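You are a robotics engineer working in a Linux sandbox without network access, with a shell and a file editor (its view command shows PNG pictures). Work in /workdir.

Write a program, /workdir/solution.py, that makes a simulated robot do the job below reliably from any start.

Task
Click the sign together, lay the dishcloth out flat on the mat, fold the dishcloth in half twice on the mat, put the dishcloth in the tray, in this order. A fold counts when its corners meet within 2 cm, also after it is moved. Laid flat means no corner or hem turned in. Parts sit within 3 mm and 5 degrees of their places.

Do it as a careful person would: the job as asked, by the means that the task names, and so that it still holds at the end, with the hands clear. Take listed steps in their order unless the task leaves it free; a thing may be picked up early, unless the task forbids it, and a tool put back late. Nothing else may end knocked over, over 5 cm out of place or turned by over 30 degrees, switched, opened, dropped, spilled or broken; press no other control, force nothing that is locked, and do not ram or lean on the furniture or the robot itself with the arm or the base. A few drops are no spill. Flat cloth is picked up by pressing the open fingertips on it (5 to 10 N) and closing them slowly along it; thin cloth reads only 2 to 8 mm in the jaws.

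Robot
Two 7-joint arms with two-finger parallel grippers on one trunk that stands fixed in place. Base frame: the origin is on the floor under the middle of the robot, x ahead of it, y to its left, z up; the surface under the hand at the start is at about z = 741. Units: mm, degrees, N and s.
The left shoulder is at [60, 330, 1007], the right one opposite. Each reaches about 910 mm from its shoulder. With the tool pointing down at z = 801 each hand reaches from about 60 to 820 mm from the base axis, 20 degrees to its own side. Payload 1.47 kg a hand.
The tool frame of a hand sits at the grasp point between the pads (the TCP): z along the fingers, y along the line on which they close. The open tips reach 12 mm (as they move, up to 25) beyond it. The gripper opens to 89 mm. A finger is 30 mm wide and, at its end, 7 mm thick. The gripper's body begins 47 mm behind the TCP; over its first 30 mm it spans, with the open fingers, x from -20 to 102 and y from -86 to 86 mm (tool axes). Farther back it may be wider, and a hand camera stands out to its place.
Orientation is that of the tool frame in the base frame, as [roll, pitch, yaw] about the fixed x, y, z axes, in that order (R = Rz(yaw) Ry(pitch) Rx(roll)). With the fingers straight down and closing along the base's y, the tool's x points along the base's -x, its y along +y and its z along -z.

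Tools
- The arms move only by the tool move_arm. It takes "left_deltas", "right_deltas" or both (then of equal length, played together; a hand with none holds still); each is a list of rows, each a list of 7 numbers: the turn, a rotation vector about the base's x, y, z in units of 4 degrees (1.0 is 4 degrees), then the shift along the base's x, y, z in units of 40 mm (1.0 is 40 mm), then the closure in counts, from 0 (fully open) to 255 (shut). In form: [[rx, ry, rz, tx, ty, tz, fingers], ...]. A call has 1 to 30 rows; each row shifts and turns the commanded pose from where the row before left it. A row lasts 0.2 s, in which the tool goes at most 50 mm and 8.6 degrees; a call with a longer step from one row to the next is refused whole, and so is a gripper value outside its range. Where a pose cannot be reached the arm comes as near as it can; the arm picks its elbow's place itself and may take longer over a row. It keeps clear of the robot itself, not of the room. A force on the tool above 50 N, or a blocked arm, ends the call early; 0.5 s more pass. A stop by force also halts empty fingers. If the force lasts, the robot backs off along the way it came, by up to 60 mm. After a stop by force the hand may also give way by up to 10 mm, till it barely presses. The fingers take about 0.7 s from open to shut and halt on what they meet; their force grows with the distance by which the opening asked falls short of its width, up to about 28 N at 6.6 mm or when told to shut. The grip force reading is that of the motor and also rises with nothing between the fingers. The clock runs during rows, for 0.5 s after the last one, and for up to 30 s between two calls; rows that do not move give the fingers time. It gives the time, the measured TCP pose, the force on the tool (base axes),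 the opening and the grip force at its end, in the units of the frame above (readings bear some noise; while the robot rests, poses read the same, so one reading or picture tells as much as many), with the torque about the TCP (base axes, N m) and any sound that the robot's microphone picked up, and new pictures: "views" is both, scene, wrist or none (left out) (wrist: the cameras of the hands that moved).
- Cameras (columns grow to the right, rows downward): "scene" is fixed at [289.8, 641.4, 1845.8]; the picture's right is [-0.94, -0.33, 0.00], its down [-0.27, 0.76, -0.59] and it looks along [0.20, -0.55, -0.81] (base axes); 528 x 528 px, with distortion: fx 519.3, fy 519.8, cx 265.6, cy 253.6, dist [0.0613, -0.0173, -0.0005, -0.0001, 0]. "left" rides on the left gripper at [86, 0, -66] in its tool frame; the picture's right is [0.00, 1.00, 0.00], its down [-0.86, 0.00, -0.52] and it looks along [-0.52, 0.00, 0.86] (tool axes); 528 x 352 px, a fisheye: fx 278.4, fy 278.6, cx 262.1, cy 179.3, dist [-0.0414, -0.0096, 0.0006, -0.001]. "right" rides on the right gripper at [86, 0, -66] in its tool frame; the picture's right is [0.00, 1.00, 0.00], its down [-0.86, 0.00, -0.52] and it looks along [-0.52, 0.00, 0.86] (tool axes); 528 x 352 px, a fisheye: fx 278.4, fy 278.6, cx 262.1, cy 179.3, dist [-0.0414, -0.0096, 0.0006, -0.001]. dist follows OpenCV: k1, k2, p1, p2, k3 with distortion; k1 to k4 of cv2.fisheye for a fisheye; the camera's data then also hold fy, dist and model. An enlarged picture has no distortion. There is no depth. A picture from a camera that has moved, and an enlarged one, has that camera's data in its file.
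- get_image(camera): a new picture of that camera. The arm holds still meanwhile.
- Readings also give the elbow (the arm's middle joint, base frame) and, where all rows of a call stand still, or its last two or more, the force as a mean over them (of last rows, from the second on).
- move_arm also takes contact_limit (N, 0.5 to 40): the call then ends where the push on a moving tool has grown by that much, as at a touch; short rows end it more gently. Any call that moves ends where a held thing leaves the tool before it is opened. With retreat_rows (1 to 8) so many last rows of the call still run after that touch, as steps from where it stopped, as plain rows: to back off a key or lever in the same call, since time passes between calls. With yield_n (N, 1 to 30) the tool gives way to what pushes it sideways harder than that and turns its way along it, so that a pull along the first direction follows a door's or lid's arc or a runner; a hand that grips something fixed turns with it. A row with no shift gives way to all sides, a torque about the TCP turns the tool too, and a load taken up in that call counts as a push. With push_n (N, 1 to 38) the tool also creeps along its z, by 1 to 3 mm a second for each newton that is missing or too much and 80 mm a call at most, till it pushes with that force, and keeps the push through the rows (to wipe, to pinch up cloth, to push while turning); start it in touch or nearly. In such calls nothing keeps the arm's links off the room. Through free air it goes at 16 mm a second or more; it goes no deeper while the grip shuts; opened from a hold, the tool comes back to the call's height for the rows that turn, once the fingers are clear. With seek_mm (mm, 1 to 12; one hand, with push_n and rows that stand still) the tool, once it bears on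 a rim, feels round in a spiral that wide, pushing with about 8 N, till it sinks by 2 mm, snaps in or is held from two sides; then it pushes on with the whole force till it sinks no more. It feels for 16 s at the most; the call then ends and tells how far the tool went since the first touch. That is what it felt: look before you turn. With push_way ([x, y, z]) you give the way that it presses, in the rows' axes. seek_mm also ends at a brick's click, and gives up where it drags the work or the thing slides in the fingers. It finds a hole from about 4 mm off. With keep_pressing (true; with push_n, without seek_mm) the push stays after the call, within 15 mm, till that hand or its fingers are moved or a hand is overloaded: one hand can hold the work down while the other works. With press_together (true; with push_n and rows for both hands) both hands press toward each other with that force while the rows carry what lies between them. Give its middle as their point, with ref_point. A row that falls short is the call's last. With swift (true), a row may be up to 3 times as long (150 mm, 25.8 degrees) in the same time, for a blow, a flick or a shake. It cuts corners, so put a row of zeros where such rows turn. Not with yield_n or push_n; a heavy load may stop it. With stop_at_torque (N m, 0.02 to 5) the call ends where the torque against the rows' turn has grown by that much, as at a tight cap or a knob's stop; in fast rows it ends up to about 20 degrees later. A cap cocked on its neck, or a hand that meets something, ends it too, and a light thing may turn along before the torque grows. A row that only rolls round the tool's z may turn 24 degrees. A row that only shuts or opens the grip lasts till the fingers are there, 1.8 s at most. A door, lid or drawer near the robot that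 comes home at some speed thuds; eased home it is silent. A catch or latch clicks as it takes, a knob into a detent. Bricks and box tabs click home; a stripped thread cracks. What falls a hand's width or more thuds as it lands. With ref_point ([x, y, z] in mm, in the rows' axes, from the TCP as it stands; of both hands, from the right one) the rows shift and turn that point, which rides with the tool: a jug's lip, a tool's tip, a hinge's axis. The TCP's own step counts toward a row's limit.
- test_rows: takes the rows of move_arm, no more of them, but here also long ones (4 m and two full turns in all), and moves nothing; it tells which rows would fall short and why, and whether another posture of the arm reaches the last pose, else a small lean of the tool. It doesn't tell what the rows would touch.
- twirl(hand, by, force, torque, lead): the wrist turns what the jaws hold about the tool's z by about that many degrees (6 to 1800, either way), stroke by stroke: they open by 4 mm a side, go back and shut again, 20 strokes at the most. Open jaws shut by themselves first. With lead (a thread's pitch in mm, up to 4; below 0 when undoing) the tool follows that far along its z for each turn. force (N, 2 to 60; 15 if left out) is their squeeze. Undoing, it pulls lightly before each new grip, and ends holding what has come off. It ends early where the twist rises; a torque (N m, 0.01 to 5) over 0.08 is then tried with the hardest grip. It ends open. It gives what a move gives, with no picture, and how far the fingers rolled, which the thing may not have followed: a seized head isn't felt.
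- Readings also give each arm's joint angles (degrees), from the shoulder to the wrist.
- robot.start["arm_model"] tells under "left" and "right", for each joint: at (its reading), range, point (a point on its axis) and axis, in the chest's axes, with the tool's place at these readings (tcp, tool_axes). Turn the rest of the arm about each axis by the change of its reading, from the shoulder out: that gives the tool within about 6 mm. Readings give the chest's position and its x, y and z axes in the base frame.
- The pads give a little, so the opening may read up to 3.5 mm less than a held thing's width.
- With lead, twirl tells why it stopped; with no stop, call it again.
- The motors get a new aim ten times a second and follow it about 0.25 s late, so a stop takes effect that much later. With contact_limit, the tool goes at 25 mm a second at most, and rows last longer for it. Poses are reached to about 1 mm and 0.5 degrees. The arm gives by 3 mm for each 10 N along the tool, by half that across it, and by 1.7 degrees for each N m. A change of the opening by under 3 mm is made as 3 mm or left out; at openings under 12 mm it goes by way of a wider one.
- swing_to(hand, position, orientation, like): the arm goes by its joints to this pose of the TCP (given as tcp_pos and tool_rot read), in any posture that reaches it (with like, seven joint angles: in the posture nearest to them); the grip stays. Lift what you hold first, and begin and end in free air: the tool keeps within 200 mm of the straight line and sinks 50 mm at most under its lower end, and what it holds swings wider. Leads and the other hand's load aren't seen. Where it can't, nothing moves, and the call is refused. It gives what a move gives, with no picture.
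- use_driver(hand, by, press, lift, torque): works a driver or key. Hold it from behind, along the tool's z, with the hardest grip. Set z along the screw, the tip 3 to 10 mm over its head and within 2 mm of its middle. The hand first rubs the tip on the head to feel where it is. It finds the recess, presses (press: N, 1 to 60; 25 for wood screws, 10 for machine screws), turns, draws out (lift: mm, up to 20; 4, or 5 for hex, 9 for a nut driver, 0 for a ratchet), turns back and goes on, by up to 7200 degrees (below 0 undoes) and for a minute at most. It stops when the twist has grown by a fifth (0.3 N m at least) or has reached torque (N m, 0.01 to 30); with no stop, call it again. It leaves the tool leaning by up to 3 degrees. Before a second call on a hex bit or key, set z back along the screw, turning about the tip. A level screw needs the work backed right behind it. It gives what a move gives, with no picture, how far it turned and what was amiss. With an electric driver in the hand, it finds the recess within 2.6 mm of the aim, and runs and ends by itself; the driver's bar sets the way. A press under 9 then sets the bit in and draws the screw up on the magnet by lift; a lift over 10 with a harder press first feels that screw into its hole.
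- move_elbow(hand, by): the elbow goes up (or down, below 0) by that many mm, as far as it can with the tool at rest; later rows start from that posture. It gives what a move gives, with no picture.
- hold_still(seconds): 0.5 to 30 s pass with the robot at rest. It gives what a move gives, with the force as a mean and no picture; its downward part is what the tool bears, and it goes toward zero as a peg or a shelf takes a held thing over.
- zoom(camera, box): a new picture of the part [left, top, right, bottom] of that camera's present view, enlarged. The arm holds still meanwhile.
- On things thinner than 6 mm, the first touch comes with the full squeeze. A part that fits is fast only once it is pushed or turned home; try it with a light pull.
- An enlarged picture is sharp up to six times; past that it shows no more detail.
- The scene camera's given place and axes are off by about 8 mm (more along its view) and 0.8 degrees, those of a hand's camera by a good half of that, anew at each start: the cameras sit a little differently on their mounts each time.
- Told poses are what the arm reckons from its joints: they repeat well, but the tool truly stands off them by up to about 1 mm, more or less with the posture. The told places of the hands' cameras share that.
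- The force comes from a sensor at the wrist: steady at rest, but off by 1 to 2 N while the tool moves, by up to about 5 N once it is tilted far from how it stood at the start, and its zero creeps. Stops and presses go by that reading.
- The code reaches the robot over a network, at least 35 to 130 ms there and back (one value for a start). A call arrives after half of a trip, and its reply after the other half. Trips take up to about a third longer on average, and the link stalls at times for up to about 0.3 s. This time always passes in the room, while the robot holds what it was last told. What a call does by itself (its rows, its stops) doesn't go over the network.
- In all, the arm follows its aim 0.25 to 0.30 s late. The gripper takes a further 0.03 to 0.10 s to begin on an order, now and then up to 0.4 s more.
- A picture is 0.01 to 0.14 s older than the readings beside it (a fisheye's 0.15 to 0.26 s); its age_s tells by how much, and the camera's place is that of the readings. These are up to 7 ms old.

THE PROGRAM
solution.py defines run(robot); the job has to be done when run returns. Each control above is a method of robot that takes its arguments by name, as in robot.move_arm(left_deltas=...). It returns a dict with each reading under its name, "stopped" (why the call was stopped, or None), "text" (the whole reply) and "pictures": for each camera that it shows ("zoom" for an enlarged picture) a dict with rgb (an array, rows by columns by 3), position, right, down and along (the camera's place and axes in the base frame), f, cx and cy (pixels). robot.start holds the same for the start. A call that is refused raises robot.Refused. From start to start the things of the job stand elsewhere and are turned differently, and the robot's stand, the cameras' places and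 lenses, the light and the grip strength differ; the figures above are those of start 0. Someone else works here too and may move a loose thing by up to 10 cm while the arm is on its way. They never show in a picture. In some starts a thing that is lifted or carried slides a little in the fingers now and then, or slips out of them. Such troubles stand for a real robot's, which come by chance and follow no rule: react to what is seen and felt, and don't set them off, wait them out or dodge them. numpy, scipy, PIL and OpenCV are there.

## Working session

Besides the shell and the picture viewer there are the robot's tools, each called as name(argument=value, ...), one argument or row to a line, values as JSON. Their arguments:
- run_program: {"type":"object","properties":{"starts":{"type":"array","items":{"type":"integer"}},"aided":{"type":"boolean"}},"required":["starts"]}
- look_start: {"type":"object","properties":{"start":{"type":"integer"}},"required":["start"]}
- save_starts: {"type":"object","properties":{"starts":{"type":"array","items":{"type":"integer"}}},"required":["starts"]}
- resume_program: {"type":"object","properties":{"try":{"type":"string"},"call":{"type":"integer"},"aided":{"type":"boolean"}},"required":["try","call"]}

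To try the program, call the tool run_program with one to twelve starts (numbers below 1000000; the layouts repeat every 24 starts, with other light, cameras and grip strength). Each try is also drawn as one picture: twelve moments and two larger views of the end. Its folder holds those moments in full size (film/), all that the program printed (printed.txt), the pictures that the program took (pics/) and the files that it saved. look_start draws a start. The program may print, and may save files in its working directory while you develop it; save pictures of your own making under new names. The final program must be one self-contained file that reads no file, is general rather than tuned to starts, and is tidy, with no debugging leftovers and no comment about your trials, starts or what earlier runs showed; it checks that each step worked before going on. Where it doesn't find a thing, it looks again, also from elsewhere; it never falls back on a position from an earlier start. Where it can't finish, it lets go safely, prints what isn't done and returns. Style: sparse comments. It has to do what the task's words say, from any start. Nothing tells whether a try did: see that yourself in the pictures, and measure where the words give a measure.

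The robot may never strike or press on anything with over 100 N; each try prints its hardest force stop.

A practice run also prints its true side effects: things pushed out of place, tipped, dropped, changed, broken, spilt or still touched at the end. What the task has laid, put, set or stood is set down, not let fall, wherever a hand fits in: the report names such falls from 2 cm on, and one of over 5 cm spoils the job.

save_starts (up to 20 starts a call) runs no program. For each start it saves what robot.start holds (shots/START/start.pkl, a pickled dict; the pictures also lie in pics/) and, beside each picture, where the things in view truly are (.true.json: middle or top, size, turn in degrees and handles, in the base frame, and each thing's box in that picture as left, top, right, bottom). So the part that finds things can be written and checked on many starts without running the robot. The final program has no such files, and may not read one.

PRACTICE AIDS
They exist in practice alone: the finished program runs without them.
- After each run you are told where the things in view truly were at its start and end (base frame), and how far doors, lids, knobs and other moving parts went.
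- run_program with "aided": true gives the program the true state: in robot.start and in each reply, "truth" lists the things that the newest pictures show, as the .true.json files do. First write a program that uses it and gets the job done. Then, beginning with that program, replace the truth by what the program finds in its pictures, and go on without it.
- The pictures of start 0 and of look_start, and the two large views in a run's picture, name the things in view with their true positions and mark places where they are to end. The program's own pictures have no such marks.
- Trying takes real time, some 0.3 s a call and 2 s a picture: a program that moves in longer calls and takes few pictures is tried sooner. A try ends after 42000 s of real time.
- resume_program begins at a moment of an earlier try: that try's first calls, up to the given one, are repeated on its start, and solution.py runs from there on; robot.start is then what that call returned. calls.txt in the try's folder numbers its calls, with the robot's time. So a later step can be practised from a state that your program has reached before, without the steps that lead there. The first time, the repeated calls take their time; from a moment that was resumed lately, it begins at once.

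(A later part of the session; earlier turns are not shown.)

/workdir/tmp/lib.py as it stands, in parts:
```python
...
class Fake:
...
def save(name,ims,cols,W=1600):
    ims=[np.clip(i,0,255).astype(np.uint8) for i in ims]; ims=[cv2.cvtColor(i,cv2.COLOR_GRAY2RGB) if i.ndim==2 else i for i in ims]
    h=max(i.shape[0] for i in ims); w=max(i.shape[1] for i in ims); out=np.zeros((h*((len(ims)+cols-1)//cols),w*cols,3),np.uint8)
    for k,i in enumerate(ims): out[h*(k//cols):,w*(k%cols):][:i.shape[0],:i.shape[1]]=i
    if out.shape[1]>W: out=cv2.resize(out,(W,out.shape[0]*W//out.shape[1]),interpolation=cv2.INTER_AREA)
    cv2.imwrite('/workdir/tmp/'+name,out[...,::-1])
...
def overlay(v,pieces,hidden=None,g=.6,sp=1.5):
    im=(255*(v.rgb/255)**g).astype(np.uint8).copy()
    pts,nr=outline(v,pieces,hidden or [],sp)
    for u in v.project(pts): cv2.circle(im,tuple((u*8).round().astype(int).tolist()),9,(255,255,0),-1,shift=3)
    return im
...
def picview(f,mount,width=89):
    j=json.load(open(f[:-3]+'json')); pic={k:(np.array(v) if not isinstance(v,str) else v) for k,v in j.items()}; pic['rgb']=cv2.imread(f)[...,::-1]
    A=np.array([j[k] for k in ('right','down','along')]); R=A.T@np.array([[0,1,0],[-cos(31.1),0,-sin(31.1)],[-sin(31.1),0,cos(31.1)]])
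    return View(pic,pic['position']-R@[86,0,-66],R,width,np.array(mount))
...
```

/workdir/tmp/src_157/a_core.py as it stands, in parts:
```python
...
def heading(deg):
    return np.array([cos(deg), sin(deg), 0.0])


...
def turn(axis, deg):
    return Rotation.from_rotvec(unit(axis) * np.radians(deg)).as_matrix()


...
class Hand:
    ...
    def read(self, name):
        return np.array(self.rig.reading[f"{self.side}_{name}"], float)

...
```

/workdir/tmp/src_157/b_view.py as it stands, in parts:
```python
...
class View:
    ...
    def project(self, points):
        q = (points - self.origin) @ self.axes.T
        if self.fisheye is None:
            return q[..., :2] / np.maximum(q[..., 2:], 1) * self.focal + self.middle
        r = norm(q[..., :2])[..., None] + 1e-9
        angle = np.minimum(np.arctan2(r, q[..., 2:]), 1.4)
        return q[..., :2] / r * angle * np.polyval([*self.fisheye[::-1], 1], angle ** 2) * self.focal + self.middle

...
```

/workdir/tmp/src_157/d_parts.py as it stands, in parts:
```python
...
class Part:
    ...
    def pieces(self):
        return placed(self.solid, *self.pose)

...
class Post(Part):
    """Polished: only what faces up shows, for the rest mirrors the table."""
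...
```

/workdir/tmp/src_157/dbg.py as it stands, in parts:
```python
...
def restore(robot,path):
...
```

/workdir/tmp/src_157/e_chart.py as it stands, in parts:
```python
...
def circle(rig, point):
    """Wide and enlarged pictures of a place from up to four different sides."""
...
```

View /workdir/tmp/a.png

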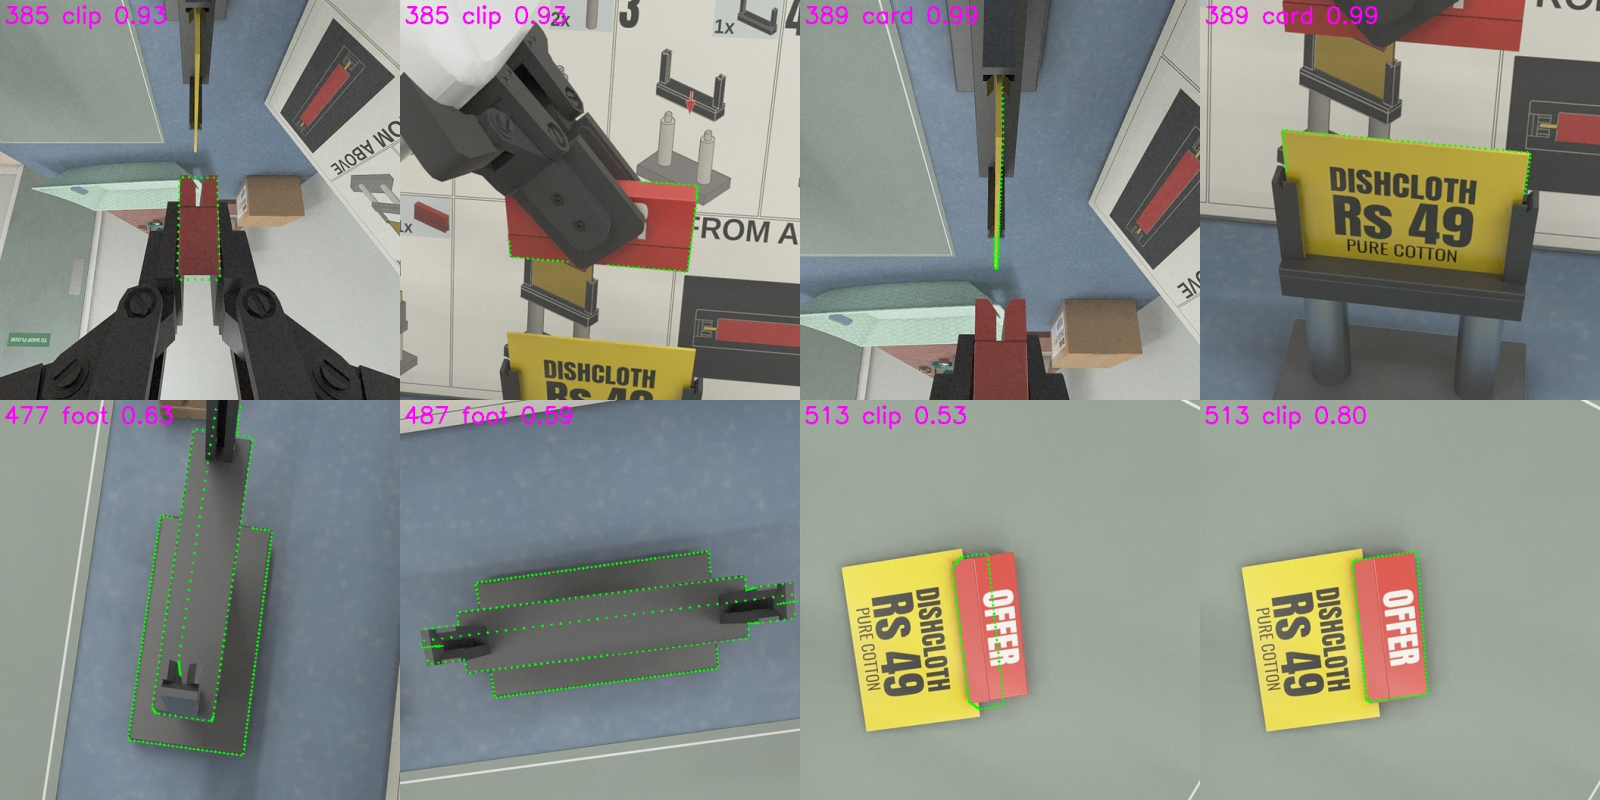

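```bash
cd /workdir; ./ov.sh 4 1600 157_start170:272 157_start170:275 157_start170:276 157_start170:280; ls runs/157_start170/pics/*.png | sed 's/.*\///' | awk -F_ '$1>=259 && $1<=348' | tr '\n' ' '; cat src/e_chart.py
```

```text
286_zoom.png 291_zoom.png 305_right.png 309_right.png 310_zoom.png 313_right.png 319_left.png 322_left.png 325_left.png 331_right.png 334_right.png 337_right.png 340_right.png 341_zoom.png 347_right.png 348_zoom.png 

# ---------------------------------------------------------------- finding things

# Ranges of log R/G, log B/G and log G, each less the table's own.
SHADES = {
    "table": ((-0.09, 0.06), (-0.10, 0.20), (-1.2, 0.5)),
    "mat": ((0.04, 0.135), (-0.32, -0.19), (-0.3, 0.5)),
    "tray": ((-0.14, 0.15), (-0.45, -0.15), (0.42, 2)),
    "paper": ((0.11, 0.25), (-0.30, -0.12), (0.05, 2)),
    "black": ((0.08, 0.26), (-0.25, -0.09), (-1.5, -0.1)),
    "steel": ((0.09, 0.24), (-0.225, -0.08), (0.0, 2)),
    "grey": ((0.08, 0.26), (-0.25, -0.08), (-1.7, 0.5)),
    "red": ((0.62, 3), (-0.45, 0.05), (-1.5, 0.3)),
    "yellow": ((0.1, 0.55), (-3, -0.58), (-1, 2)),
    "brown": ((0.27, 0.62), (-0.95, -0.37), (-0.9, 0.6)),
    "cloth": ((0.145, 3), (-0.37, -0.19), (-1.3, 2)),
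}
CELL = 2.0
KIT = ((Foot, 1), (Card, 1), (Clip, 1), (Frame, 1), (Post, 2))
OUTLOOKS = {"left": ((430, 400), (640, 420), (640, 140)), "right": ((640, -60), (640, -350), (440, -130))}


def shades(view):
    """The picture's colours less those of the table, which is the bluest large thing in it.

    Burnt-out white is taken for cloth next to red stripes, and for the tray or paper elsewhere.
    """
    rgb = cv2.GaussianBlur(view.rgb, (0, 0), 0.9)
    r, g, b = np.log(rgb + 4).transpose(2, 0, 1)
    colours = np.stack([r - g, b - g, g], -1)
    lit = colours[g > np.percentile(g, 90) - 1.3]
    blueness = lit[:, 1] - lit[:, 0]
    mode = np.percentile(blueness, 96)
    for _ in range(3):
        mode = np.median(blueness[np.abs(blueness - mode) < 0.08])
    colours -= np.median(lit[np.abs(blueness - mode) < 0.08], 0)
    burnt = (rgb.max(-1) > 243) & (rgb.min(-1) > 180)
    striped = cv2.dilate(np.uint8(colours[..., 0] > 0.35), np.ones((31, 31)))[burnt]
    colours[burnt] = np.where(striped[:, None], (0.27, -0.27, 1), (0.13, -0.27, 1))
    return colours


def matches(colours, shade):
    low, high = np.transpose(SHADES[shade])
    return ((colours > low) & (colours < high)).all(-1)


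def grown(mask, mm):
    """The mask grown by so many millimetres, or shrunk if below zero."""
    if mm < 0:
        return ~grown(~mask, -mm)
    return cv2.distanceTransform(np.uint8(~mask), cv2.DIST_L2, 5) <= mm / CELL


def largest(mask):
    _, labels, stats, _ = cv2.connectedComponentsWithStats(np.uint8(mask))
    return labels == 1 + stats[1:, 4].argmax() if len(stats) > 1 else mask


def footprint(pieces, half):
    mask = np.zeros((2 * half + 1, 2 * half + 1), np.uint8)
    for piece in pieces:
        cv2.fillConvexPoly(mask, cv2.convexHull(np.int32((piece[:, 1::-1] / CELL + half) * 16)), 1, shift=4)
    return mask > 0


def share(layer, mask):
    """The mean of a layer under a mask, for each place of the mask."""
    return cv2.filter2D(layer, -1, np.float32(mask) / mask.sum(), borderType=cv2.BORDER_CONSTANT)


class Chart:
    """The table seen from above, put together from wide pictures."""

    def __init__(self, views, low=(130, -720), high=(1030, 800)):
        self.views = views
        self.grid = np.stack(np.meshgrid(*(np.arange(a, a + (b - a) // (4 * CELL) * 4 * CELL - 1, CELL) for a, b in zip(low[:2], high[:2])), indexing="ij"), -1)
        self.colours = [shades(view) for view in views]
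        self.free = [~own_hand(view, 5 if view.mount.any() else 16) & (colours[..., 2] > -1.7)
                     for view, colours in zip(views, self.colours)]

    def cover(self, pieces, margin=5):
        """Leaves out whatever these pieces account for."""
        self.free = [free & ~stencil(view, pieces, margin) for view, free in zip(self.views, self.free)]

    def layer(self, shade, z):
        """For each cell at this height, how far the pictures show this shade there; steep views count most."""
        coarse = cv2.resize(self.grid, None, fx=0.25, fy=0.25)
        points = np.dstack([coarse, np.full(coarse.shape[:2], z)])
        shown, seen = 0, 0.02
        for view, colours, free in zip(self.views, self.colours, self.free):
            pixels, weight = (cv2.resize(np.float32(values), self.grid.shape[1::-1])
                              for values in (view.project(points), unit(view.origin - points)[..., 2] ** 6))
            both = cv2.remap(np.float32(np.dstack([matches(colours, shade) & free, free])), pixels, None, cv2.INTER_LINEAR)
            shown, seen = shown + both[..., 0] * weight, seen + both[..., 1] * weight
        return shown / seen

    def best(self, score, yaws):
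        """The best value, place and yaw of a map that is made for each yaw."""
        found = []
        for yaw in yaws:
            values = score(turn(Z, yaw))
            cell = np.unravel_index(values.argmax(), values.shape)
            found.append((values[cell], at(self.grid[cell], TABLE), yaw))
        return max(found, key=lambda way: way[0])

    def slab(self, evidence, size, yaws):
        piece = block((-size[0] / 2, size[0] / 2), (-size[1] / 2, size[1] / 2), (0,))

        def score(R):
            return share(evidence, footprint([piece @ R.T], int(norm(piece[0]) / CELL) + 2))

        return self.best(score, self.best(score, yaws)[2] + np.arange(-2, 2.1, 0.5))

    def find(self, kind, allowed, disturbed):
        """Score and pose for each way in which such a part may lie, the likeliest first."""
        found = [(self.spot(kind, R, allowed), handicap) for R, handicap in kind.lies if disturbed or kind is not Card or not handicap]
        return [way[0] for way in sorted(found, key=lambda way: way[1] - way[0][0])]

    def spot(self, kind, R, allowed):
        """Score and pose of the likeliest part of this kind that lies in orientation R, at any yaw."""
        model = kind(Z * 0, R)
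        pieces = placed(model.solid, -model.centre, R)
        floor, top, raised = np.vstack(pieces)[:, 2].min(), np.vstack(pieces)[:, 2].max(), kind.raised * model.upright
        cuts = [(self.layer(kind.shade, round(TABLE + raised + (top - floor) * level)),
                 [piece * kind.core for piece in pieces if piece[:, 2].min() <= floor + (top - floor) * level <= piece[:, 2].max()])
                for level in kind.levels]
        clutter = 0.5 * self.layer("cloth", 741) + self.layer("brown", 750) if kind is Post else 0

        def score(spin):
            masks = [footprint(placed(cut, 0, spin), 44) for _, cut in cuts]
            around = grown(masks[0], 20) & ~grown(masks[0], 10)
            inside = np.mean([share(layer, mask) for (layer, _), mask in zip(cuts, masks)], 0)
            return (inside - share(0.7 * cuts[0][0] + clutter, around)) * allowed

        value, p, yaw = self.best(score, range(0, 360 if kind is Frame else 180, 10))
        return value, (p + Z * (raised - floor) - turn(Z, yaw) @ model.centre, turn(Z, yaw) @ R)


def look_over(rig, shift=0):
    """Wide pictures of the whole table, each with the camera that took it."""
    views = {}
    for hand in rig.hands:
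        hand.other.park()
        hand.grip(89)
        for place in OUTLOOKS[hand.side]:
            place = at(place, TABLE) + shift * Y - abs(shift) * X
            R = tool(0 if place[0] > 560 else hand.outward(place), 31)
            hand.go(hand.eye.pose(place, R, 390), R)
            views[hand.eye.wide()] = hand.eye
    return views


def find_furniture(rig, chart):
    """Places the table's edges, the mat, the leaflet and the carton."""
    table, paper = chart.layer("table", 741), chart.layer("paper", 741)
    rig.low, rig.high = np.percentile(chart.grid[grown(grown(table > 0.5, -8), 8)], (0.05, 99.95), axis=0)
    sure, p, yaw = chart.slab(chart.layer("mat", 741) - table, (330, 460), range(-16, 17, 4))
    rig.mat = at(p, MAT), yaw

    def foot_line(R):
        bands = ([block((0, 24), (-210, 210), (0,))], [block((-20, 0), (-210, 210), (0,))],
                 [block((0, 24), (212 * s, 240 * s), (0,)) for s in (1, -1)])
        return sum(share(layer, footprint(placed(band, 0, R), 130)) for layer, band in zip((paper, table, table / 2), bands))

    upright, p, yaw = chart.best(foot_line, range(-40, 41, 2))
    if sure < 0.5 or upright < 1.5:
        raise Failed("the mat and the leaflet are not in sight")
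    R = turn(Z, yaw)
    rig.fixtures = {"leaflet": [Box(p + R @ (96 + 46 * s, 0, 133), R @ turn(Y, -19 * s), (12, 424, 284)) for s in (-1, 1)]}
    brown = largest(grown(grown(chart.layer("brown", 810) > 0.5, -25), 25))
    if brown.any():
        middle, size, yaw = cv2.minAreaRect(np.float32(chart.grid[brown]))
        rig.fixtures["carton"] = [Box(at(middle, TABLE + 58), turn(Z, yaw), (*np.maximum(np.add(size, 30), 200), 116))]


def walls(tray):
    """The tray's flared walls, each in three bands."""
    leans, boxes = np.array([45, 32]), []
    for axis, sign, depth in itertools.product((0, 1), (1, -1), (11, 32, 53)):
        half = tray.half[:2] - 1.5 - depth * sin(leans) / cos(leans)
        boxes.append(Box(tray.centre + Z * (32 - depth) + tray.R[:, axis] * sign * half[axis], tray.R @ turn((Y, -X)[axis], sign * leans[axis]),
                         np.where(np.arange(3) == axis, 6, (*(2 * half), 22 / cos(leans[axis])))))
    return boxes


def find_tray(rig, chart):
    evidence = chart.layer("tray", 803) - chart.layer("table", 803) - chart.layer("mat", 803)
    evidence -= chart.grid[..., 1] > rig.mat[0][1] - 150
    sure, p, yaw = chart.slab(evidence, (406, 274), range(-90, 90, 4))
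    dbg2('tray sure %.2f' % sure, p, yaw)  #dbg
    if sure < 0.3:
        raise Failed("the tray is not in sight")
    rig.tray = Box(p + Z * 32, turn(Z, yaw), (412, 280, 64))
    rig.fixtures["tray"] = walls(rig.tray)


def mask_known(rig, chart, sought=None):
    """Covers all that is known in the pictures and returns the cells in which a part could be."""
    lettering = Box(rig.mat[0] - heading(rig.mat[1]) * 141, turn(Z, rig.mat[1]), (16, 120, 1))
    floor = Box(at(rig.tray.centre, TABLE), rig.tray.R, (290, 200, 1))
    for view, free in zip(chart.views, chart.free):
        ground = view.onto(np.indices(view.size).T, TABLE)[..., :2]
        free &= ((ground > rig.low + 10) & (ground < rig.high - 10)).all(-1)
    for box in itertools.chain([lettering, floor], *(boxes for name, boxes in rig.fixtures.items()
                                                     if name != "block" or type(sought) is not Card)):
        chart.cover([box.lattice()], 4)
    for part in rig.parts:
        if not part.stands_on(sought):
            chart.cover(part.pieces(), 2)
    allowed = ((chart.grid > rig.low + 25) & (chart.grid < rig.high - 25)).all(-1)
    return allowed & (rig.fixtures["leaflet"][0].distance(np.dstack([chart.grid, np.full(allowed.shape, TABLE)])) > 4)


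def find_parts(rig, views):
    """Adds the parts that are not accounted for, leaving out places where a closer look has shown nothing."""
    chart = Chart(views, rig.low, rig.high)
    free = mask_known(rig, chart) * np.clip(1.25 - norm(chart.grid - rig.mat[0][:2]) / 1500, 0, 1)
    for kind, count in KIT:
        allowed = free.copy()
        for part in rig.doubted:
            allowed *= (norm(chart.grid - part.centre[:2]) > 30) | (type(part) is not kind)
        for _ in range(count - len(rig.all(kind))):
            sure, pose = chart.find(kind, allowed, rig.disturbed)[0]
            if sure > 0.33:
                rig.parts.append(kind(*pose))
                chart.cover(rig.parts[-1].pieces(), 6)


def settle_on(rig, part, views, reach):
    """Fits a part that rests on the table; returns the share of its outline that the pictures confirm."""
    lean, rise = 3 if type(part) is Card and part.in_block else 0, 0.3 if views[0].mount.any() else 5
    return measure(rig, part, views, (reach, reach, rise), (lean, 0, reach),
                   [r for r in (12, 8, 5, 3, 2, 1, 0.6) if r <= 1.5 * reach], turn(Z, bearing(part.R[:, 0])))


def recognise(rig, part, eye):
    """Searches for the part around its last place and measures it."""
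    kind, before = type(part), part.pose
    chart = Chart([eye.wide()], part.centre - 170, part.centre + 170)
    nearness = np.clip(1.1 - norm(chart.grid - part.centre[:2]) / 400, 0, 1)
    found = chart.find(kind, mask_known(rig, chart, part) * nearness, rig.disturbed)
    if found[0][0] < 0.25:
        return False
    sightings = [kind(p, R @ turn(Z, 180) if kind is Foot and R[:, 0] @ part.R[:, 0] < 0 else R)
                 for sure, (p, R) in found[:None if rig.disturbed else 1] if sure > 0.25]
    view, fits = eye.zoom(sightings[0].centre, 170), []
    for guess in (guess for sighting in sightings for guess in sighting.guesses()):
        part.place(*guess)
        fits.append((settle_on(rig, part, [view], 6) - 0.17 * (kind is Post and part.upright), part.pose))
    support, pose = max(fits, key=lambda way: way[0])
    part.confirmed = support > 0.63
    part.place(*(pose if part.confirmed else before))
    if part.confirmed:
        part.read(view)
        chart.cover(part.pieces(), 3)
        cloth = grown(grown(chart.layer("cloth", TABLE + 5) > 0.5, -6), 6)
        part.touches_cloth = (cloth & (norm(chart.grid - part.centre[:2]) < 30)).sum() > 10
        dbg2('near cloth', part.name, np.min(norm(chart.grid - part.centre[:2])[cloth], initial=200).round(), part.touches_cloth)  #dbg
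        if kind is Card and part.in_block:
            rig.fixtures["block"] = [Box(at(part.p, TABLE + 10), turn(Z, bearing(part.R[:, 0])), (76, 28, 20))]
    return part.confirmed


def inspect(rig, part):
    """Looks at a part from close by, from several places if need be; tells whether it is there."""
    hands = sorted((hand for hand in rig.hands if not hand.held), key=lambda hand: norm(part.p - hand.chain.shoulder))
    tried = []
    for hand in hands:
        spots = hand.eye.vantages(part.centre, hand.outward(part.p) + np.arange(-70, 71, 35), (20, 35, 50, 65), (250,), alone=True)

        def drawback(spot):
            camera = spot[0] + spot[1] @ hand.eye.place
            ray = unit(part.centre - camera)
            hidden = np.any([box.hides(camera, part.pieces()[0], 4) for box in neighbours(rig, part)], 0).mean()
            askance = abs(abs(ray @ part.R[:, 1]) - part.facing) * (abs(part.R[2, 1]) < 0.5)
            return (spot[3] + 8 * (1 + ray[2]) + 12 * askance + 15 * hidden
                    + sum(max(0, 40 - norm(turn_between(R, spot[1]))) for R in tried) / 4)

        for _ in range(min(len(spots), 3 - len(tried))):
            spot = min(spots, key=drawback)
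            tried.append(spot[1])
            hand.other.park()
            hand.grip(89)
            hand.go(*spot[:3])
            if recognise(rig, part, hand.eye):
                return True
    return False


def take_stock(rig, views, kinds):
    """Finds parts in the wide pictures and keeps those of these kinds only if a closer look bears them out."""
    for _ in range(4):
        find_parts(rig, views)
        wrong = [part for kind in kinds for part in rig.all(kind) if not (part.host or part.confirmed or inspect(rig, part))]
        rig.doubted += wrong
        rig.parts = [part for part in rig.parts if part not in wrong]
        if not wrong:
            return


def votes(rig, kind, view):
    """What each pixel says for or against a part of this kind along its ray.

    What known things hide does not count against it, and a ground that may have its shade counts less for it.
    """
    colours, mat = shades(view), Box(rig.mat[0], turn(Z, rig.mat[1]), (340, 470, 1))
    top = block(*np.transpose([rig.low, rig.high]), (TABLE,))
    ground = view.onto(np.indices(view.size).T, TABLE)
    doubtful = ((ground < top[0] - Z) | (ground > top[-1] + Z)).any(-1)
    doubtful |= stencil(view, [box.lattice() for name in ("leaflet", "carton") for box in rig.fixtures.get(name, [])], 2)
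    match = matches(colours, kind.shade) | matches(colours, "grey") & (mat.distance(ground) > 3) & (kind is Frame)
    known = [piece for part in rig.parts for piece in part.pieces()] + [box.lattice() for box in rig.fixtures.get("block", [])]
    alike = [piece for part in rig.parts if part.shade == kind.shade for piece in part.pieces()]
    return np.where(match, 1 - 0.6 * doubtful, -2.0 * ~stencil(view, known, 1)) * ~stencil(view, alike, 2) * ~own_hand(view, 5)


class Hull:
    """For each cell of space, how far the pictures agree on a part of this kind there."""

    def __init__(self, rig, kind, views, low, high, cell):
        self.foot, self.kind, self.low, self.cell = rig.all(Foot)[0], kind, at(np.maximum(low[:2], rig.low + 20), TABLE + 1), cell
        spans = [np.arange(a, b, cell) for a, b in zip(self.low, at(np.minimum(high[:2], rig.high - 20), TABLE + 200))]
        self.grid = np.stack(np.meshgrid(*spans, indexing="ij"), -1)
        total = sum(cv2.remap(np.float32(votes(rig, kind, view)), np.float32(view.project(self.grid)).reshape(len(self.grid), -1, 2),
                              None, cv2.INTER_LINEAR) for view in views)
        self.values, leaflet = np.clip(total / 3, -1, 1).reshape(self.grid.shape[:3]), rig.fixtures["leaflet"][0]
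        live, self.gaps = self.values > -1, np.full(self.values.shape, 99.0)
        self.gaps[live] = rig.clearance(np.pad(self.grid[live], ((0, 0), (0, 1)))[:, None])
        behind = (self.grid - leaflet.centre) @ leaflet.R
        self.values[(self.gaps < -2) | (behind[..., 0] > 0) & (np.abs(behind[..., 1]) < 220)] = -1

    def at(self, points):
        """The agreement at these points, and how far they are from anything that could bear the part."""
        cells = np.rint((points - self.low) / self.cell).astype(int)
        inside = np.clip(cells, 0, np.subtract(self.values.shape, 1))
        index = tuple(np.moveaxis(inside, -1, 0))
        return np.where((cells == inside).all(-1), self.values[index], -1), self.gaps[index]

    def tumbled(self):
        """Scores and poses of the part in any orientation, found by letting random ones climb."""
        rng, model = np.random.default_rng(0), self.kind(0 * Z, np.eye(3))
        points, seeds = model.marrow(), self.grid[self.values > 0.35]
        if not len(seeds):
            return []

        def score(centres, turns):
            values, gaps = self.at(np.einsum("nij,kj->nki", turns.as_matrix(), points) + centres[:, None])
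            return values.mean(1) - np.clip(gaps.min(1) - 6, 0, 40) / 40 - norm((centres - self.foot.p)[:, :2]) / 2000

        turns = Rotation.from_quat(rng.normal(size=(20000, 4)))
        centres = rng.choice(seeds, len(turns)) - turns.apply(rng.choice(points, len(turns)))
        scores = score(centres, turns)
        for spread in np.repeat((8, 5, 3, 2, 1), 12):
            best = scores.argsort()[-int(80 * spread):]
            centres, turns, scores = centres[best], turns[best], scores[best]
            moved = centres + rng.normal(0, spread / 2, centres.shape)
            turned = Rotation.from_rotvec(rng.normal(0, spread / 50, centres.shape)) * turns
            now = score(moved, turned)
            better = now > scores
            centres[better], scores[better] = moved[better], now[better]
            turns = Rotation.from_quat(np.where(better[:, None], turned.as_quat(), turns.as_quat()))
        return [(value, (centre - R @ model.centre, R)) for value, centre, R in zip(scores, centres, turns.as_matrix())]

    def perched(self):
        """Scores and poses of a post that stands on the foot; only its top shows."""
        places = block(range(-50, 51, 2), range(-24, 25, 2), (14,)) @ self.foot.R.T + self.foot.p
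        scores = self.at(places[:, None] + barrel([(6, 60), (3, 60), (2, 68)]))[0].mean(1)
        return [(scores.max(), (places[scores.argmax()], np.eye(3)))]

    def likeliest(self, count):
        """The best few poses that differ from each other, as parts."""
        found = []
        for score, pose in sorted(self.tumbled() + (self.perched() if self.kind is Post else []), key=lambda way: -way[0]):
            part = self.kind(*pose)
            if score > 0.1 and all(norm(part.centre - other.centre) > 8 or abs(part.R[:, 2] @ other.R[:, 2]) < 0.9 for other in found):
                found.append(part)
                dbg2('  hull', part.name, round(float(score), 2), fmt(part.centre), fmt(part.R.T * 100))  #dbg
                if len(found) == count:
                    break
        return found


def circle(rig, point):
    """Wide and enlarged pictures of a place from up to four different sides."""
    wides, zooms, rays = [], [], []
    for hand in sorted(rig.hands, key=lambda hand: -norm(point - hand.chain.shoulder)):
        spots = hand.eye.vantages(point, hand.outward(point) + np.arange(-90, 91, 30), (10, 30, 50, 65), (250,), alone=True)
        spots = [(spot, unit(point - spot[0] - spot[1] @ hand.eye.place)) for spot in spots]
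        for _ in range(min(len(spots), 4 - len(rays) if rays or norm(point - hand.chain.shoulder) < norm(point - hand.other.chain.shoulder) else 2)):
            spot, ray = min(spots, key=lambda way: way[0][3] / 40 - min((norm(way[1] - ray) for ray in rays), default=0) + 0.5 * way[1][2])
            rays.append(ray)
            with contextlib.suppress(Failed):
                hand.other.park()
                hand.grip(89)
                hand.go(*spot[:3])
                wides.append(hand.eye.wide())
                zooms.append(hand.eye.zoom(point, 170))
    return wides, zooms


def examine(rig, kind, centre, expected=()):
    """Looks from several sides for a part that rests at this place in whatever way; adds and returns it if it is there."""
    (wides, zooms), foot, fits = circle(rig, centre), rig.all(Foot)[0], []
    if KEEP_HUNT: pickle.dump(dict(kind=kind.__name__, centre=centre, expected=[q.pose for q in expected], views=[[({**v.picture, 'rgb': cv2.imencode('.png', v.picture['rgb'])[1]}, v.p, v.R, v.width, v.mount) for v in vs] for vs in (wides, zooms)]), open('hunt%d.pkl' % len(LOG), 'wb')); keep(rig, 'huntstate%d.pkl' % len(LOG))  #dbg
    if not wides:
        return None
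    if expected:
        settle_on(rig, foot, zooms, 4)
    hull = Hull(rig, kind, wides, centre - 90, centre + 90, 2.5)
    for sighting in (*expected, *hull.likeliest(3)):
        for part in (kind(*guess) for guess in sighting.guesses()[:None if kind is Post else 1]):
            rig.parts.append(part)
            support = measure(rig, part, zooms, (4, 4, 4), (5, 5, 5))
            fits.append((support + 0.2 * hull.at(part.marrow() @ part.R.T + part.centre)[0].mean(), rig.parts.pop()))
    support, part = max(fits, key=lambda way: way[0], default=(0, None))
    if support < 0.58:
        return None
    part.read(max(zooms, key=lambda view: abs(view.axes[2] @ part.R[:, 1])))
    part.confirmed = True
    rig.parts.append(part)
    dbg('HUNTED', part.name, round(support, 2), fmt(part.centre), fmt(part.R.T * 100))  #dbg
    return part


def hunt(rig, kind, views):
    """Searches the table for a part that has come to rest in some odd way, leaning or lying on other things."""
    table = Hull(rig, kind, views, rig.low, rig.high, 5)
    for _ in range(3):
        rough = table.likeliest(1)
        if not rough or examine(rig, kind, rough[0].centre):
            return
        table.values[norm(table.grid - rough[0].centre) < 45] = -1


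def survey(rig):
    """Charts the table and calibrates both cameras on the sign's foot."""
    views = {}
    for shift in (0, 60, -60):
        views.update(look_over(rig, shift))
        try:
            chart = Chart(list(views))
            find_furniture(rig, chart)
            find_tray(rig, chart)
            take_stock(rig, list(views), [Foot])
            for foot, hand in itertools.product(rig.all(Foot), rig.hands):
                if not hand.eye.calibrated:
                    calibrate(hand, foot)
        except Failed as why:
            print(f"Looking again: {why}.")
        if all(hand.eye.calibrated for hand in rig.hands):
            break
        rig.parts, rig.doubted = [], []
    else:
        raise Failed("the things on the table were not found")
    chart = Chart([view.mounted(eye.mount) for view, eye in views.items()])
    find_furniture(rig, chart)
    find_tray(rig, chart)
    rig.parts = rig.all(Foot)
    take_stock(rig, chart.views, [kind for kind, _ in KIT])
```

View /workdir/tmp/a.png

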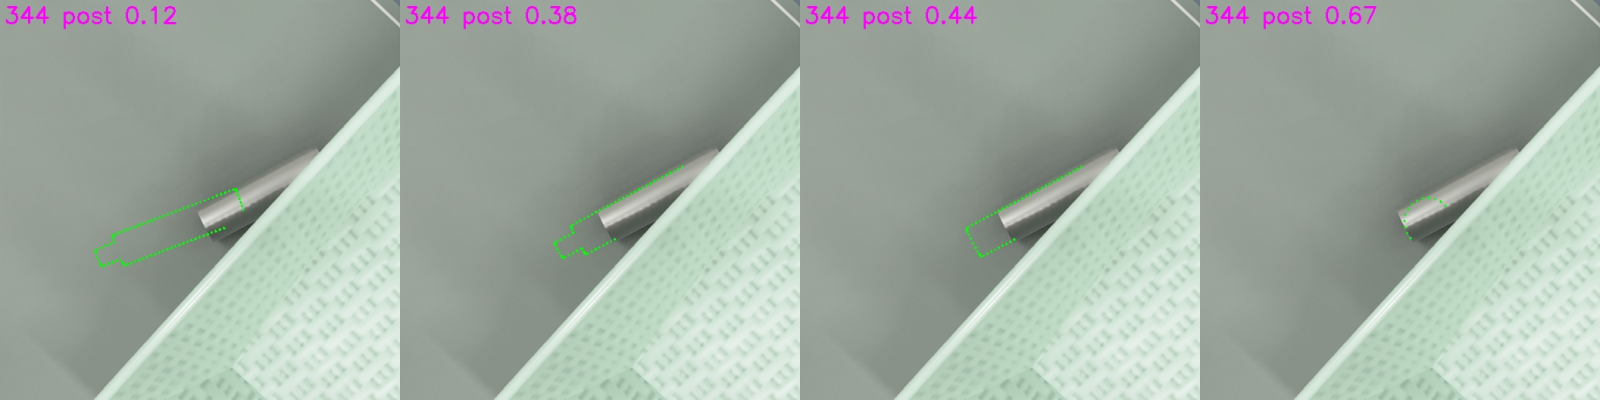

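```bash
cd /workdir; ls runs/157_start170 | grep -v "^m[0-9]" | tr '\n' ' '; ls runs/157_start170/pics/*.png | sed 's/.*\///' | awk -F_ '$1>=300 && $1<=356' | tr '\n' ' '; sed -n '336,350p' runs/157_start170/calls.txt; cat tmp/lib.py; cat tmp/t_tr3.py
```

```text
calls.txt film film.png hunt185.pkl hunt317.pkl hunt371.pkl hunt444.pkl huntstate185.pkl huntstate317.pkl huntstate371.pkl huntstate444.pkl log.txt pics printed.txt solution.py 305_right.png 309_right.png 310_zoom.png 313_right.png 319_left.png 322_left.png 325_left.png 331_right.png 334_right.png 337_right.png 340_right.png 341_zoom.png 347_right.png 348_zoom.png 354_left.png 355_zoom.png 336 530.3 s hold_still
337 530.4 s get_image
338 534.5 s swing_to
339 535.9 s hold_still
340 536.0 s get_image
341 540.0 s swing_to
342 541.4 s hold_still
343 541.5 s get_image
344 541.9 s zoom
345 546.2 s swing_to
346 547.6 s hold_still
347 547.7 s get_image
348 555.3 s swing_to
349 557.7 s swing_to
350 559.4 s swing_to
import glob,pickle
exec(''.join(open(f).read() for f in sorted(glob.glob('/workdir/src/[a-z]_*.py')))+open('/workdir/src/dbg.py').read())
class Fake:
    def __init__(s,n): s.start=pickle.load(open(f'/workdir/shots/{n}/start.pkl','rb'))
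def survey(n):
    d=glob.glob(f'/workdir/runs/04[45]_start{n+24}/out.pkl')[0]; o=pickle.load(open(d,'rb'))
    T={}
    for t in o.pop('truth'): T.setdefault(t['name'],[]).append(t)
    return {k:View(*v) for k,v in o.items()},T
def save(name,ims,cols,W=1600):
    ims=[np.clip(i,0,255).astype(np.uint8) for i in ims]; ims=[cv2.cvtColor(i,cv2.COLOR_GRAY2RGB) if i.ndim==2 else i for i in ims]
    h=max(i.shape[0] for i in ims); w=max(i.shape[1] for i in ims); out=np.zeros((h*((len(ims)+cols-1)//cols),w*cols,3),np.uint8)
    for k,i in enumerate(ims): out[h*(k//cols):,w*(k%cols):][:i.shape[0],:i.shape[1]]=i
    if out.shape[1]>W: out=cv2.resize(out,(W,out.shape[0]*W//out.shape[1]),interpolation=cv2.INTER_AREA)
    cv2.imwrite('/workdir/tmp/'+name,out[...,::-1])
def closeups(n):
    o=pickle.load(open(f'/workdir/runs/046_start{n}/out.pkl','rb')); return {k:View(*v) for k,v in o.items()}
def overlay(v,pieces,hidden=None,g=.6,sp=1.5):
    im=(255*(v.rgb/255)**g).astype(np.uint8).copy()
    pts,nr=outline(v,pieces,hidden or [],sp)
    for u in v.project(pts): cv2.circle(im,tuple((u*8).round().astype(int).tolist()),9,(255,255,0),-1,shift=3)
    return im
def dark(v): return -np.log(cv2.GaussianBlur(v.rgb[...,2],(0,0),.8)+12)
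import json
def picview(f,mount,width=89):
    j=json.load(open(f[:-3]+'json')); pic={k:(np.array(v) if not isinstance(v,str) else v) for k,v in j.items()}; pic['rgb']=cv2.imread(f)[...,::-1]
    A=np.array([j[k] for k in ('right','down','along')]); R=A.T@np.array([[0,1,0],[-cos(31.1),0,-sin(31.1)],[-sin(31.1),0,cos(31.1)]])
    return View(pic,pic['position']-R@[86,0,-66],R,width,np.array(mount))
def unpack(t):
    pic=dict(t[0]); pic['rgb']=cv2.imdecode(pic['rgb'],1); return View(pic,*t[1:])
KINDS={'foot':Foot,'post':Post,'frame':Frame,'card':Card,'clip':Clip}
def dataset(pat='runs/06[01]_start*/data.pkl'):
    for f in sorted(glob.glob(pat)):
        o=pickle.load(open(f,'rb')); rig=Rig(Fake(0)); st=o['state']; rig.mat,rig.low,rig.high=st['mat'],st['low'],st['high']
        rig.fixtures={k:[Box(*b) for b in v] for k,v in st['fixtures'].items()}
        rig.parts=[KINDS[n](*pose) for n,pose in st['parts'] if n!='post']+[true_part(t) for t in o['truth'].get('sign post',[])]
        yield int(f.split('start')[1].split('/')[0]),rig,o
exec(open('/workdir/tmp/t_tr.py').read().split("if __name__=='__main__':\n  rig")[0])
rng=np.random.default_rng(1)
for k in range(14):
    rig,foot=scene((510,-452),-3.5,(665,50,740))
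    while True:
        part=lying(np.array([rng.uniform(420,720),rng.uniform(-350,-310),749.]),rng.normal()*20+rng.choice((0,180)))
        g=rig.clearance(part.balls()[None],floor=False)[0]
        if 0<g<22: break
    rig.parts.append(part)
    seat=compose(foot.pose,(np.array([32,0,14.]),np.eye(3))); t=time.time()
    print(fmt(part.centre),round(bearing(part.R[:,2])),round(g),story(rig,part,[(seat[0],seat[1]@turn(Z,s)) for s in part.spins]),round(time.time()-t),flush=True)
```

```bash
cd /workdir; cat src/b_view.py src/c_fit.py
```

```text
# ---------------------------------------------------------------- cameras

class View:
    """A hand camera's picture; the mount is a turn and a shift that correct the told camera, in tool axes."""

    def __init__(self, picture, p, R, width, mount=np.zeros(6)):
        self.picture, self.p, self.R, self.width = picture, p, R, float(width)
        self.rgb = picture["rgb"].astype(np.float32)
        self.size = np.array(self.rgb.shape[1::-1])
        self.focal = np.array([picture["f"], picture.get("fy", picture["f"])])
        self.middle = np.array([picture["cx"], picture["cy"]])
        self.fisheye = picture["dist"] if picture.get("model") == "fisheye" else None
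        self.mounted(mount)

    def mounted(self, mount):
        self.mount = mount
        twist = Rotation.from_rotvec(self.R @ mount[3:], degrees=True).as_matrix()
        self.origin = self.picture["position"] + self.R @ mount[:3]
        self.axes = np.array([self.picture[k] for k in ("right", "down", "along")]) @ twist.T
        return self

    def project(self, points):
        q = (points - self.origin) @ self.axes.T
        if self.fisheye is None:
            return q[..., :2] / np.maximum(q[..., 2:], 1) * self.focal + self.middle
        r = norm(q[..., :2])[..., None] + 1e-9
        angle = np.minimum(np.arctan2(r, q[..., 2:]), 1.4)
        return q[..., :2] / r * angle * np.polyval([*self.fisheye[::-1], 1], angle ** 2) * self.focal + self.middle

    def rays(self, pixels):
        q = (np.asarray(pixels, float) - self.middle) / self.focal
        if self.fisheye is None:
            return unit(np.concatenate([q, np.ones_like(q[..., :1])], -1)) @ self.axes
        angle = r = norm(q)[..., None] + 1e-9
        for _ in range(6):
            angle = r / np.polyval([*self.fisheye[::-1], 1], angle ** 2)
        return np.concatenate([q / r * np.sin(angle), np.cos(angle)], -1) @ self.axes

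    def onto(self, pixels, z):
        rays = self.rays(pixels)
        return self.origin + rays * (z - self.origin[2]) / np.minimum(rays[..., 2:], -1e-3)


class Eye:
    def __init__(self, hand):
        self.hand, self.mount, self.calibrated = hand, np.zeros(6), False
        start = hand.rig.robot.start
        first = start["pictures"].get(hand.side) or hand.rig.call("get_image", camera=hand.side)["pictures"][hand.side]
        self.lens = View(first, hand.p, hand.R, hand.width)
        self.place = hand.R.T @ (first["position"] - hand.p)
        self.axis = hand.R.T @ first["along"]

    def view(self, picture):
        return View(picture, self.hand.p, self.hand.R, self.hand.width, self.mount)

    def wide(self):
        self.hand.rig.settle()
        return self.view(self.hand.rig.call("get_image", camera=self.hand.side)["pictures"][self.hand.side])

    def zoom(self, point, size):
        """An enlarged picture about this many millimetres across."""
        hand, lens = self.hand, self.lens.mounted(self.mount)
        hand.rig.settle()
        point = lens.p + lens.R @ hand.R.T @ (point - hand.p)
        half = np.clip(np.arctan(size / 2 / norm(point - lens.origin)) * lens.focal[0], 30, lens.size[1] / 2 - 1)
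        middle = np.clip(lens.project(point), half, lens.size - half)
        box = [int(v) for v in (*(middle - half), *(middle + half))]
        return self.view(hand.rig.call("zoom", camera=hand.side, box=box)["pictures"]["zoom"])

    def pose(self, point, R, distance, pitch=0.0):
        """Where the TCP has to be to see the point at this distance, so many degrees above the picture's middle."""
        return point - R @ (turn(Y, pitch) @ self.axis * distance + self.place)

    def vantages(self, point, azimuths, tilts, distances, pitch=12.0, alone=False):
        """Reachable, clear poses (p, R, q, strain) from which the point is seen."""
        hand = self.hand
        poses = [(self.pose(point, tool(azimuth, tilt), distance, pitch), tool(azimuth, tilt))
                 for azimuth in azimuths for tilt in tilts for distance in distances]
        q, strain = hand.chain.postures(*map(np.array, zip(*poses)))
        clear = hand.room(q, 89, alone=alone) > 12
        return [(*pose, q[i], strain[i]) for i, pose in enumerate(poses) if clear[i] and strain[i] < 9]
# ---------------------------------------------------------------- outlines

def block(x, y, z):
    return np.array(list(itertools.product(x, y, z)), float)


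def barrel(rings, x=0.0):
    """A convex body of revolution about z, from (radius, height) pairs."""
    return np.array([(x + r * cos(a), r * sin(a), z) for r, z in rings for a in range(0, 360, 15)])


def fingers(width):
    w, t = width / 2, tip(width)
    pieces = (block((-15, 15), (w, w + 7), (t - 40, t)), block((-10, 10), (w + 7, w + 14), (t - 40, t - 13)),
              block((-18, 18), (w - 1, w + 21), (t - 52, t - 33)), block((-19, 19), (max(w - 8, 2), w + 34), (t - 66, t - 50)),
              block((-20, 20), (max(w - 22, 0), w + 52), (t - 90, t - 62)))
    return [piece * (1, side, 1) for piece in pieces for side in (1, -1)]


PALM = [block((-52, 38), (-52, 52), (-260, -46)), block((30, 110), (-20, 20), (-125, -60))]


def placed(pieces, p, R):
    return [piece @ R.T + p for piece in pieces]


def stencil(view, pieces, margin=0.0):
    """The pixels that convex pieces cover, grown by a margin in pixels."""
    mask = np.zeros(view.rgb.shape[:2], np.uint8)
    for piece in pieces:
        ahead = piece[(piece - view.origin) @ view.axes[2] > 5]
        if len(ahead):
            hull = cv2.convexHull(np.clip(view.project(ahead) * 8, -30000, 30000).round().astype(np.int32))
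            cv2.fillConvexPoly(mask, hull, 1, shift=3)
    return cv2.distanceTransform(1 - mask, cv2.DIST_L2, 3) <= margin


def own_hand(view, margin):
    return stencil(view, placed(fingers(view.width), view.p, view.R), margin)


def sample(image, pixels):
    pixels = np.asarray(pixels, np.float32)
    flat = pixels.reshape(len(pixels), -1, 2)
    values = cv2.remap(image.astype(np.float32), flat, None, cv2.INTER_LINEAR, borderMode=cv2.BORDER_REPLICATE)
    return values.reshape(pixels.shape[:-1] + image.shape[2:])


def outline(view, pieces, screens, spacing):
    """Points on the outline of convex pieces that no screening box hides, and the outward normals in the picture."""
    flat = [view.project(piece).astype(np.float32) for piece in pieces]
    orders = [cv2.convexHull(corners, returnPoints=False)[:, 0] for corners in flat]
    points, normals = [], []
    for i, (piece, order) in enumerate(zip(pieces, orders)):
        for a, b in zip(order, np.roll(order, -1)):
            n = int(norm(piece[b] - piece[a]) / spacing + 0.6)
            along = flat[i][b] - flat[i][a]
            if n == 0 or norm(along) < 1.5:
                continue
            normal = unit([along[1], -along[0]])
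            line = piece[a] + (piece[b] - piece[a]) * (ramp(n) - 0.5 / n)[:, None]
            for point, outside in zip(line, (view.project(line) + 2 * normal).tolist()):
                if all(j == i or cv2.pointPolygonTest(flat[j][orders[j]], outside, False) < 0 for j in range(len(pieces))):
                    points.append(point)
                    normals.append(normal)
    points, normals = np.reshape(points, (-1, 3)), np.reshape(normals, (-1, 2))
    pixels = view.project(points)
    shown = ((pixels > 3) & (pixels < view.size - 4)).all(1)
    for box in screens:
        shown &= ~box.hides(view.origin, points, 1.5)
    return points[shown], normals[shown]


def edges(likeness, pixels, normals, reach):
    """Offset and height of the steepest fall in likeness along each normal; with several kinds of likeness any counts."""
    t = np.arange(-int(reach) - 4, int(reach) + 5)
    across = normals[:, None, None, ::-1] * (1, -1) * np.array([-2, 0, 2])[:, None]
    profile = sample(likeness, pixels[:, None, None] + normals[:, None, None] * t[:, None, None] + across).mean(2)
    fall = (profile[:, :-6] + 2 * profile[:, 1:-5] + 2 * profile[:, 2:-4]
            - 2 * profile[:, 4:-2] - 2 * profile[:, 5:-1] - profile[:, 6:]) / 5
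    fall, t = fall if likeness.ndim == 2 else norm(np.maximum(fall, 0)), t[3:-3]
    best = 1 + (fall * (1 - 0.3 * (t / t[-1]) ** 2))[:, 1:-1].argmax(1)
    a, b, c = (fall[np.arange(len(best)), best + k] for k in (-1, 0, 1))
    return t[best] + np.clip((a - c) / (2 * np.minimum(a - 2 * b + c, -1e-6)), -1, 1), b


def fit(sights, p, R, freedom, reaches=(6, 4, 2, 1, 0.7), slack=0.0, contrast=0.12, spacing=1.5):
    """Moves a model till its outline lies on the edges in the pictures.

    A sight is (view, likeness, screens, pieces); freedom is how far the model may be expected to shift and turn
    along its own axes, slack how far true edges may lie off it. Returns the pose and the share of the outline that an edge confirms.
    """
    freedom, state, support = np.array(freedom, float), np.zeros(6), 0.0

    def pose(v):
        return p + R @ (v[:3] * freedom[:3]), R @ Rotation.from_rotvec(v[3:] * freedom[3:], degrees=True).as_matrix()

    for reach in reaches:
        p1, R1 = pose(state)
        found, heights = [], []
        for view, likeness, screens, pieces in sights:
            points, normals = outline(view, placed(pieces, p1, R1), screens, spacing)
            if len(points):
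                scale = view.focal[0] / norm(points - view.origin)
                offsets, height = edges(likeness, view.project(points), normals, max(2, (reach + slack) * scale.mean()))
                found.append((view, (points - p1) @ R1, view.project(points) + normals * offsets[:, None], normals / scale[:, None]))
                heights.append(height)
        if sum(map(len, heights)) < 12:
            return p1, R1, 0.0
        heights = np.concatenate(heights)
        weights = np.clip(heights / contrast - 0.5, 0, 1)

        def misses(v):
            p2, R2 = pose(v)
            return np.concatenate([((view.project(local @ R2.T + p2) - target) * normal).sum(1) for view, local, target, normal in found])

        for _ in range(4):
            miss = misses(state)
            J = np.stack([(misses(state + 1e-3 * d) - miss) / 1e-3 for d in np.eye(6)], 1)
            weight = weights / (1 + (miss / (0.3 * reach + 2 * slack)) ** 2) ** 2 / (0.6 * reach) ** 2
            state = state - np.linalg.solve(J.T @ (J * weight[:, None]) + np.eye(6), J.T @ (weight * miss) + state)
        if reach >= 1:
            support = np.mean((np.abs(misses(state)) < reach + slack) & (heights > contrast))
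    return *pose(state), support
```

```bash
cd /workdir; cat tmp/t_tr.py; cd tmp; cat > t_p170.py <<'P'
exec(open('/workdir/tmp/lib.py').read())
D='/workdir/runs/157_start170/'
rig=restore(Fake(2),D+'huntstate371.pkl')
print([(q.name,q.centre.round()) for q in rig.parts])
ims=[]
for f in ('331','334','337','340','347'):
    v=picview(D+'pics/%s_right.png'%f,rig.right.eye.mount)
    t=Post(np.array([558,-306,750.])+heading(67)*35.5,turn(Z,67+180)@turn(Y,90))
    im=overlay(v,t.pieces()); u=v.project(t.centre).astype(int); print(f,u,v.origin.round())
    cv2.circle(im,tuple(u.tolist()),40,(255,0,255),1); ims.append(im)
save('a.png',ims,3,1584)
P
rm -f a.png; python3 t_p170.py
```

```text
exec(open('/workdir/tmp/t_mc.py').read().split("if __name__=='__main__':\n  for k")[0])
def scene(tray,yaw,footp):
    rig=load(73); rig.fixtures['leaflet'].reverse(); foot=rig.parts[0]; d=np.array(footp)-foot.p; foot.place(np.array(footp,float),foot.R)
    for b in rig.fixtures['leaflet']: b.centre=b.centre+d
    rig.mat=(rig.mat[0]+d,rig.mat[1]); rig.low=rig.low+[d[0],0]; rig.high=rig.high+[d[0],0]; rig.fixtures.pop('block',0); rig.fixtures.pop('carton',0)
    rig.tray=Box(at(tray,772),turn(Z,yaw),(412,280,64)); rig.fixtures['tray']=walls(rig.tray); return rig,foot
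if __name__=='__main__':
  rig,foot=scene((510,-452),-3.5,(665,50,740))
  part=lying(np.array([642,-320,749.]),-8); rig.parts.append(part)
  grips=part.grips()
  for hand in rig.hands:
    c=effort(hand,grips,[part.pose])[:,0]
    for g,k in zip(grips,c):
        if np.isfinite(k): print(hand.side,round(k,1),g.width,round(g.drawback,1),compose(part.pose,g.take)[1].T.round(2).tolist())
  seat=compose(foot.pose,(np.array([32,0,14.]),np.eye(3))); seats=[(seat[0],seat[1]@turn(Z,s)) for s in part.spins]

  for g in grips:
    if g.width>40 and g.drawback<1.1:
        p,R=compose(part.pose,g.take); balls=rig.right.shape(p+np.outer((0,.4,1),Z*HOVER),np.tile(R,(3,1,1)),opening_for(g.width))
        print(R.T.round(2).tolist(),rig.clearance(balls,[part],floor=False).round(1),rig.right.chain.postures(p,R)[1].round(1))
  print(part.centre,part.R.round(2),[ (b.centre.round(),b.half.round()) for b in rig.fixtures['tray']])
  g=[g for g in grips if g.width>40][0]; print(compose(part.pose,g.take), len(grips), sorted({(g.width,round(g.drawback,1)) for g in grips}))
[('foot', array([715.,   3., 753.])), ('card', array([723., 162., 778.])), ('clip', array([749., 254., 755.])), ('frame', array([ 747., -217.,  768.])), ('post', array([715.,  35., 790.]))]
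331 [417 232] [ 639.  -61. 1128.]
334 [230 237] [ 640. -350. 1127.]
337 [402 165] [ 440. -130. 1128.]
340 [394 306] [ 738.   18. 1010.]
347 [492 383] [545. -81. 936.]
```

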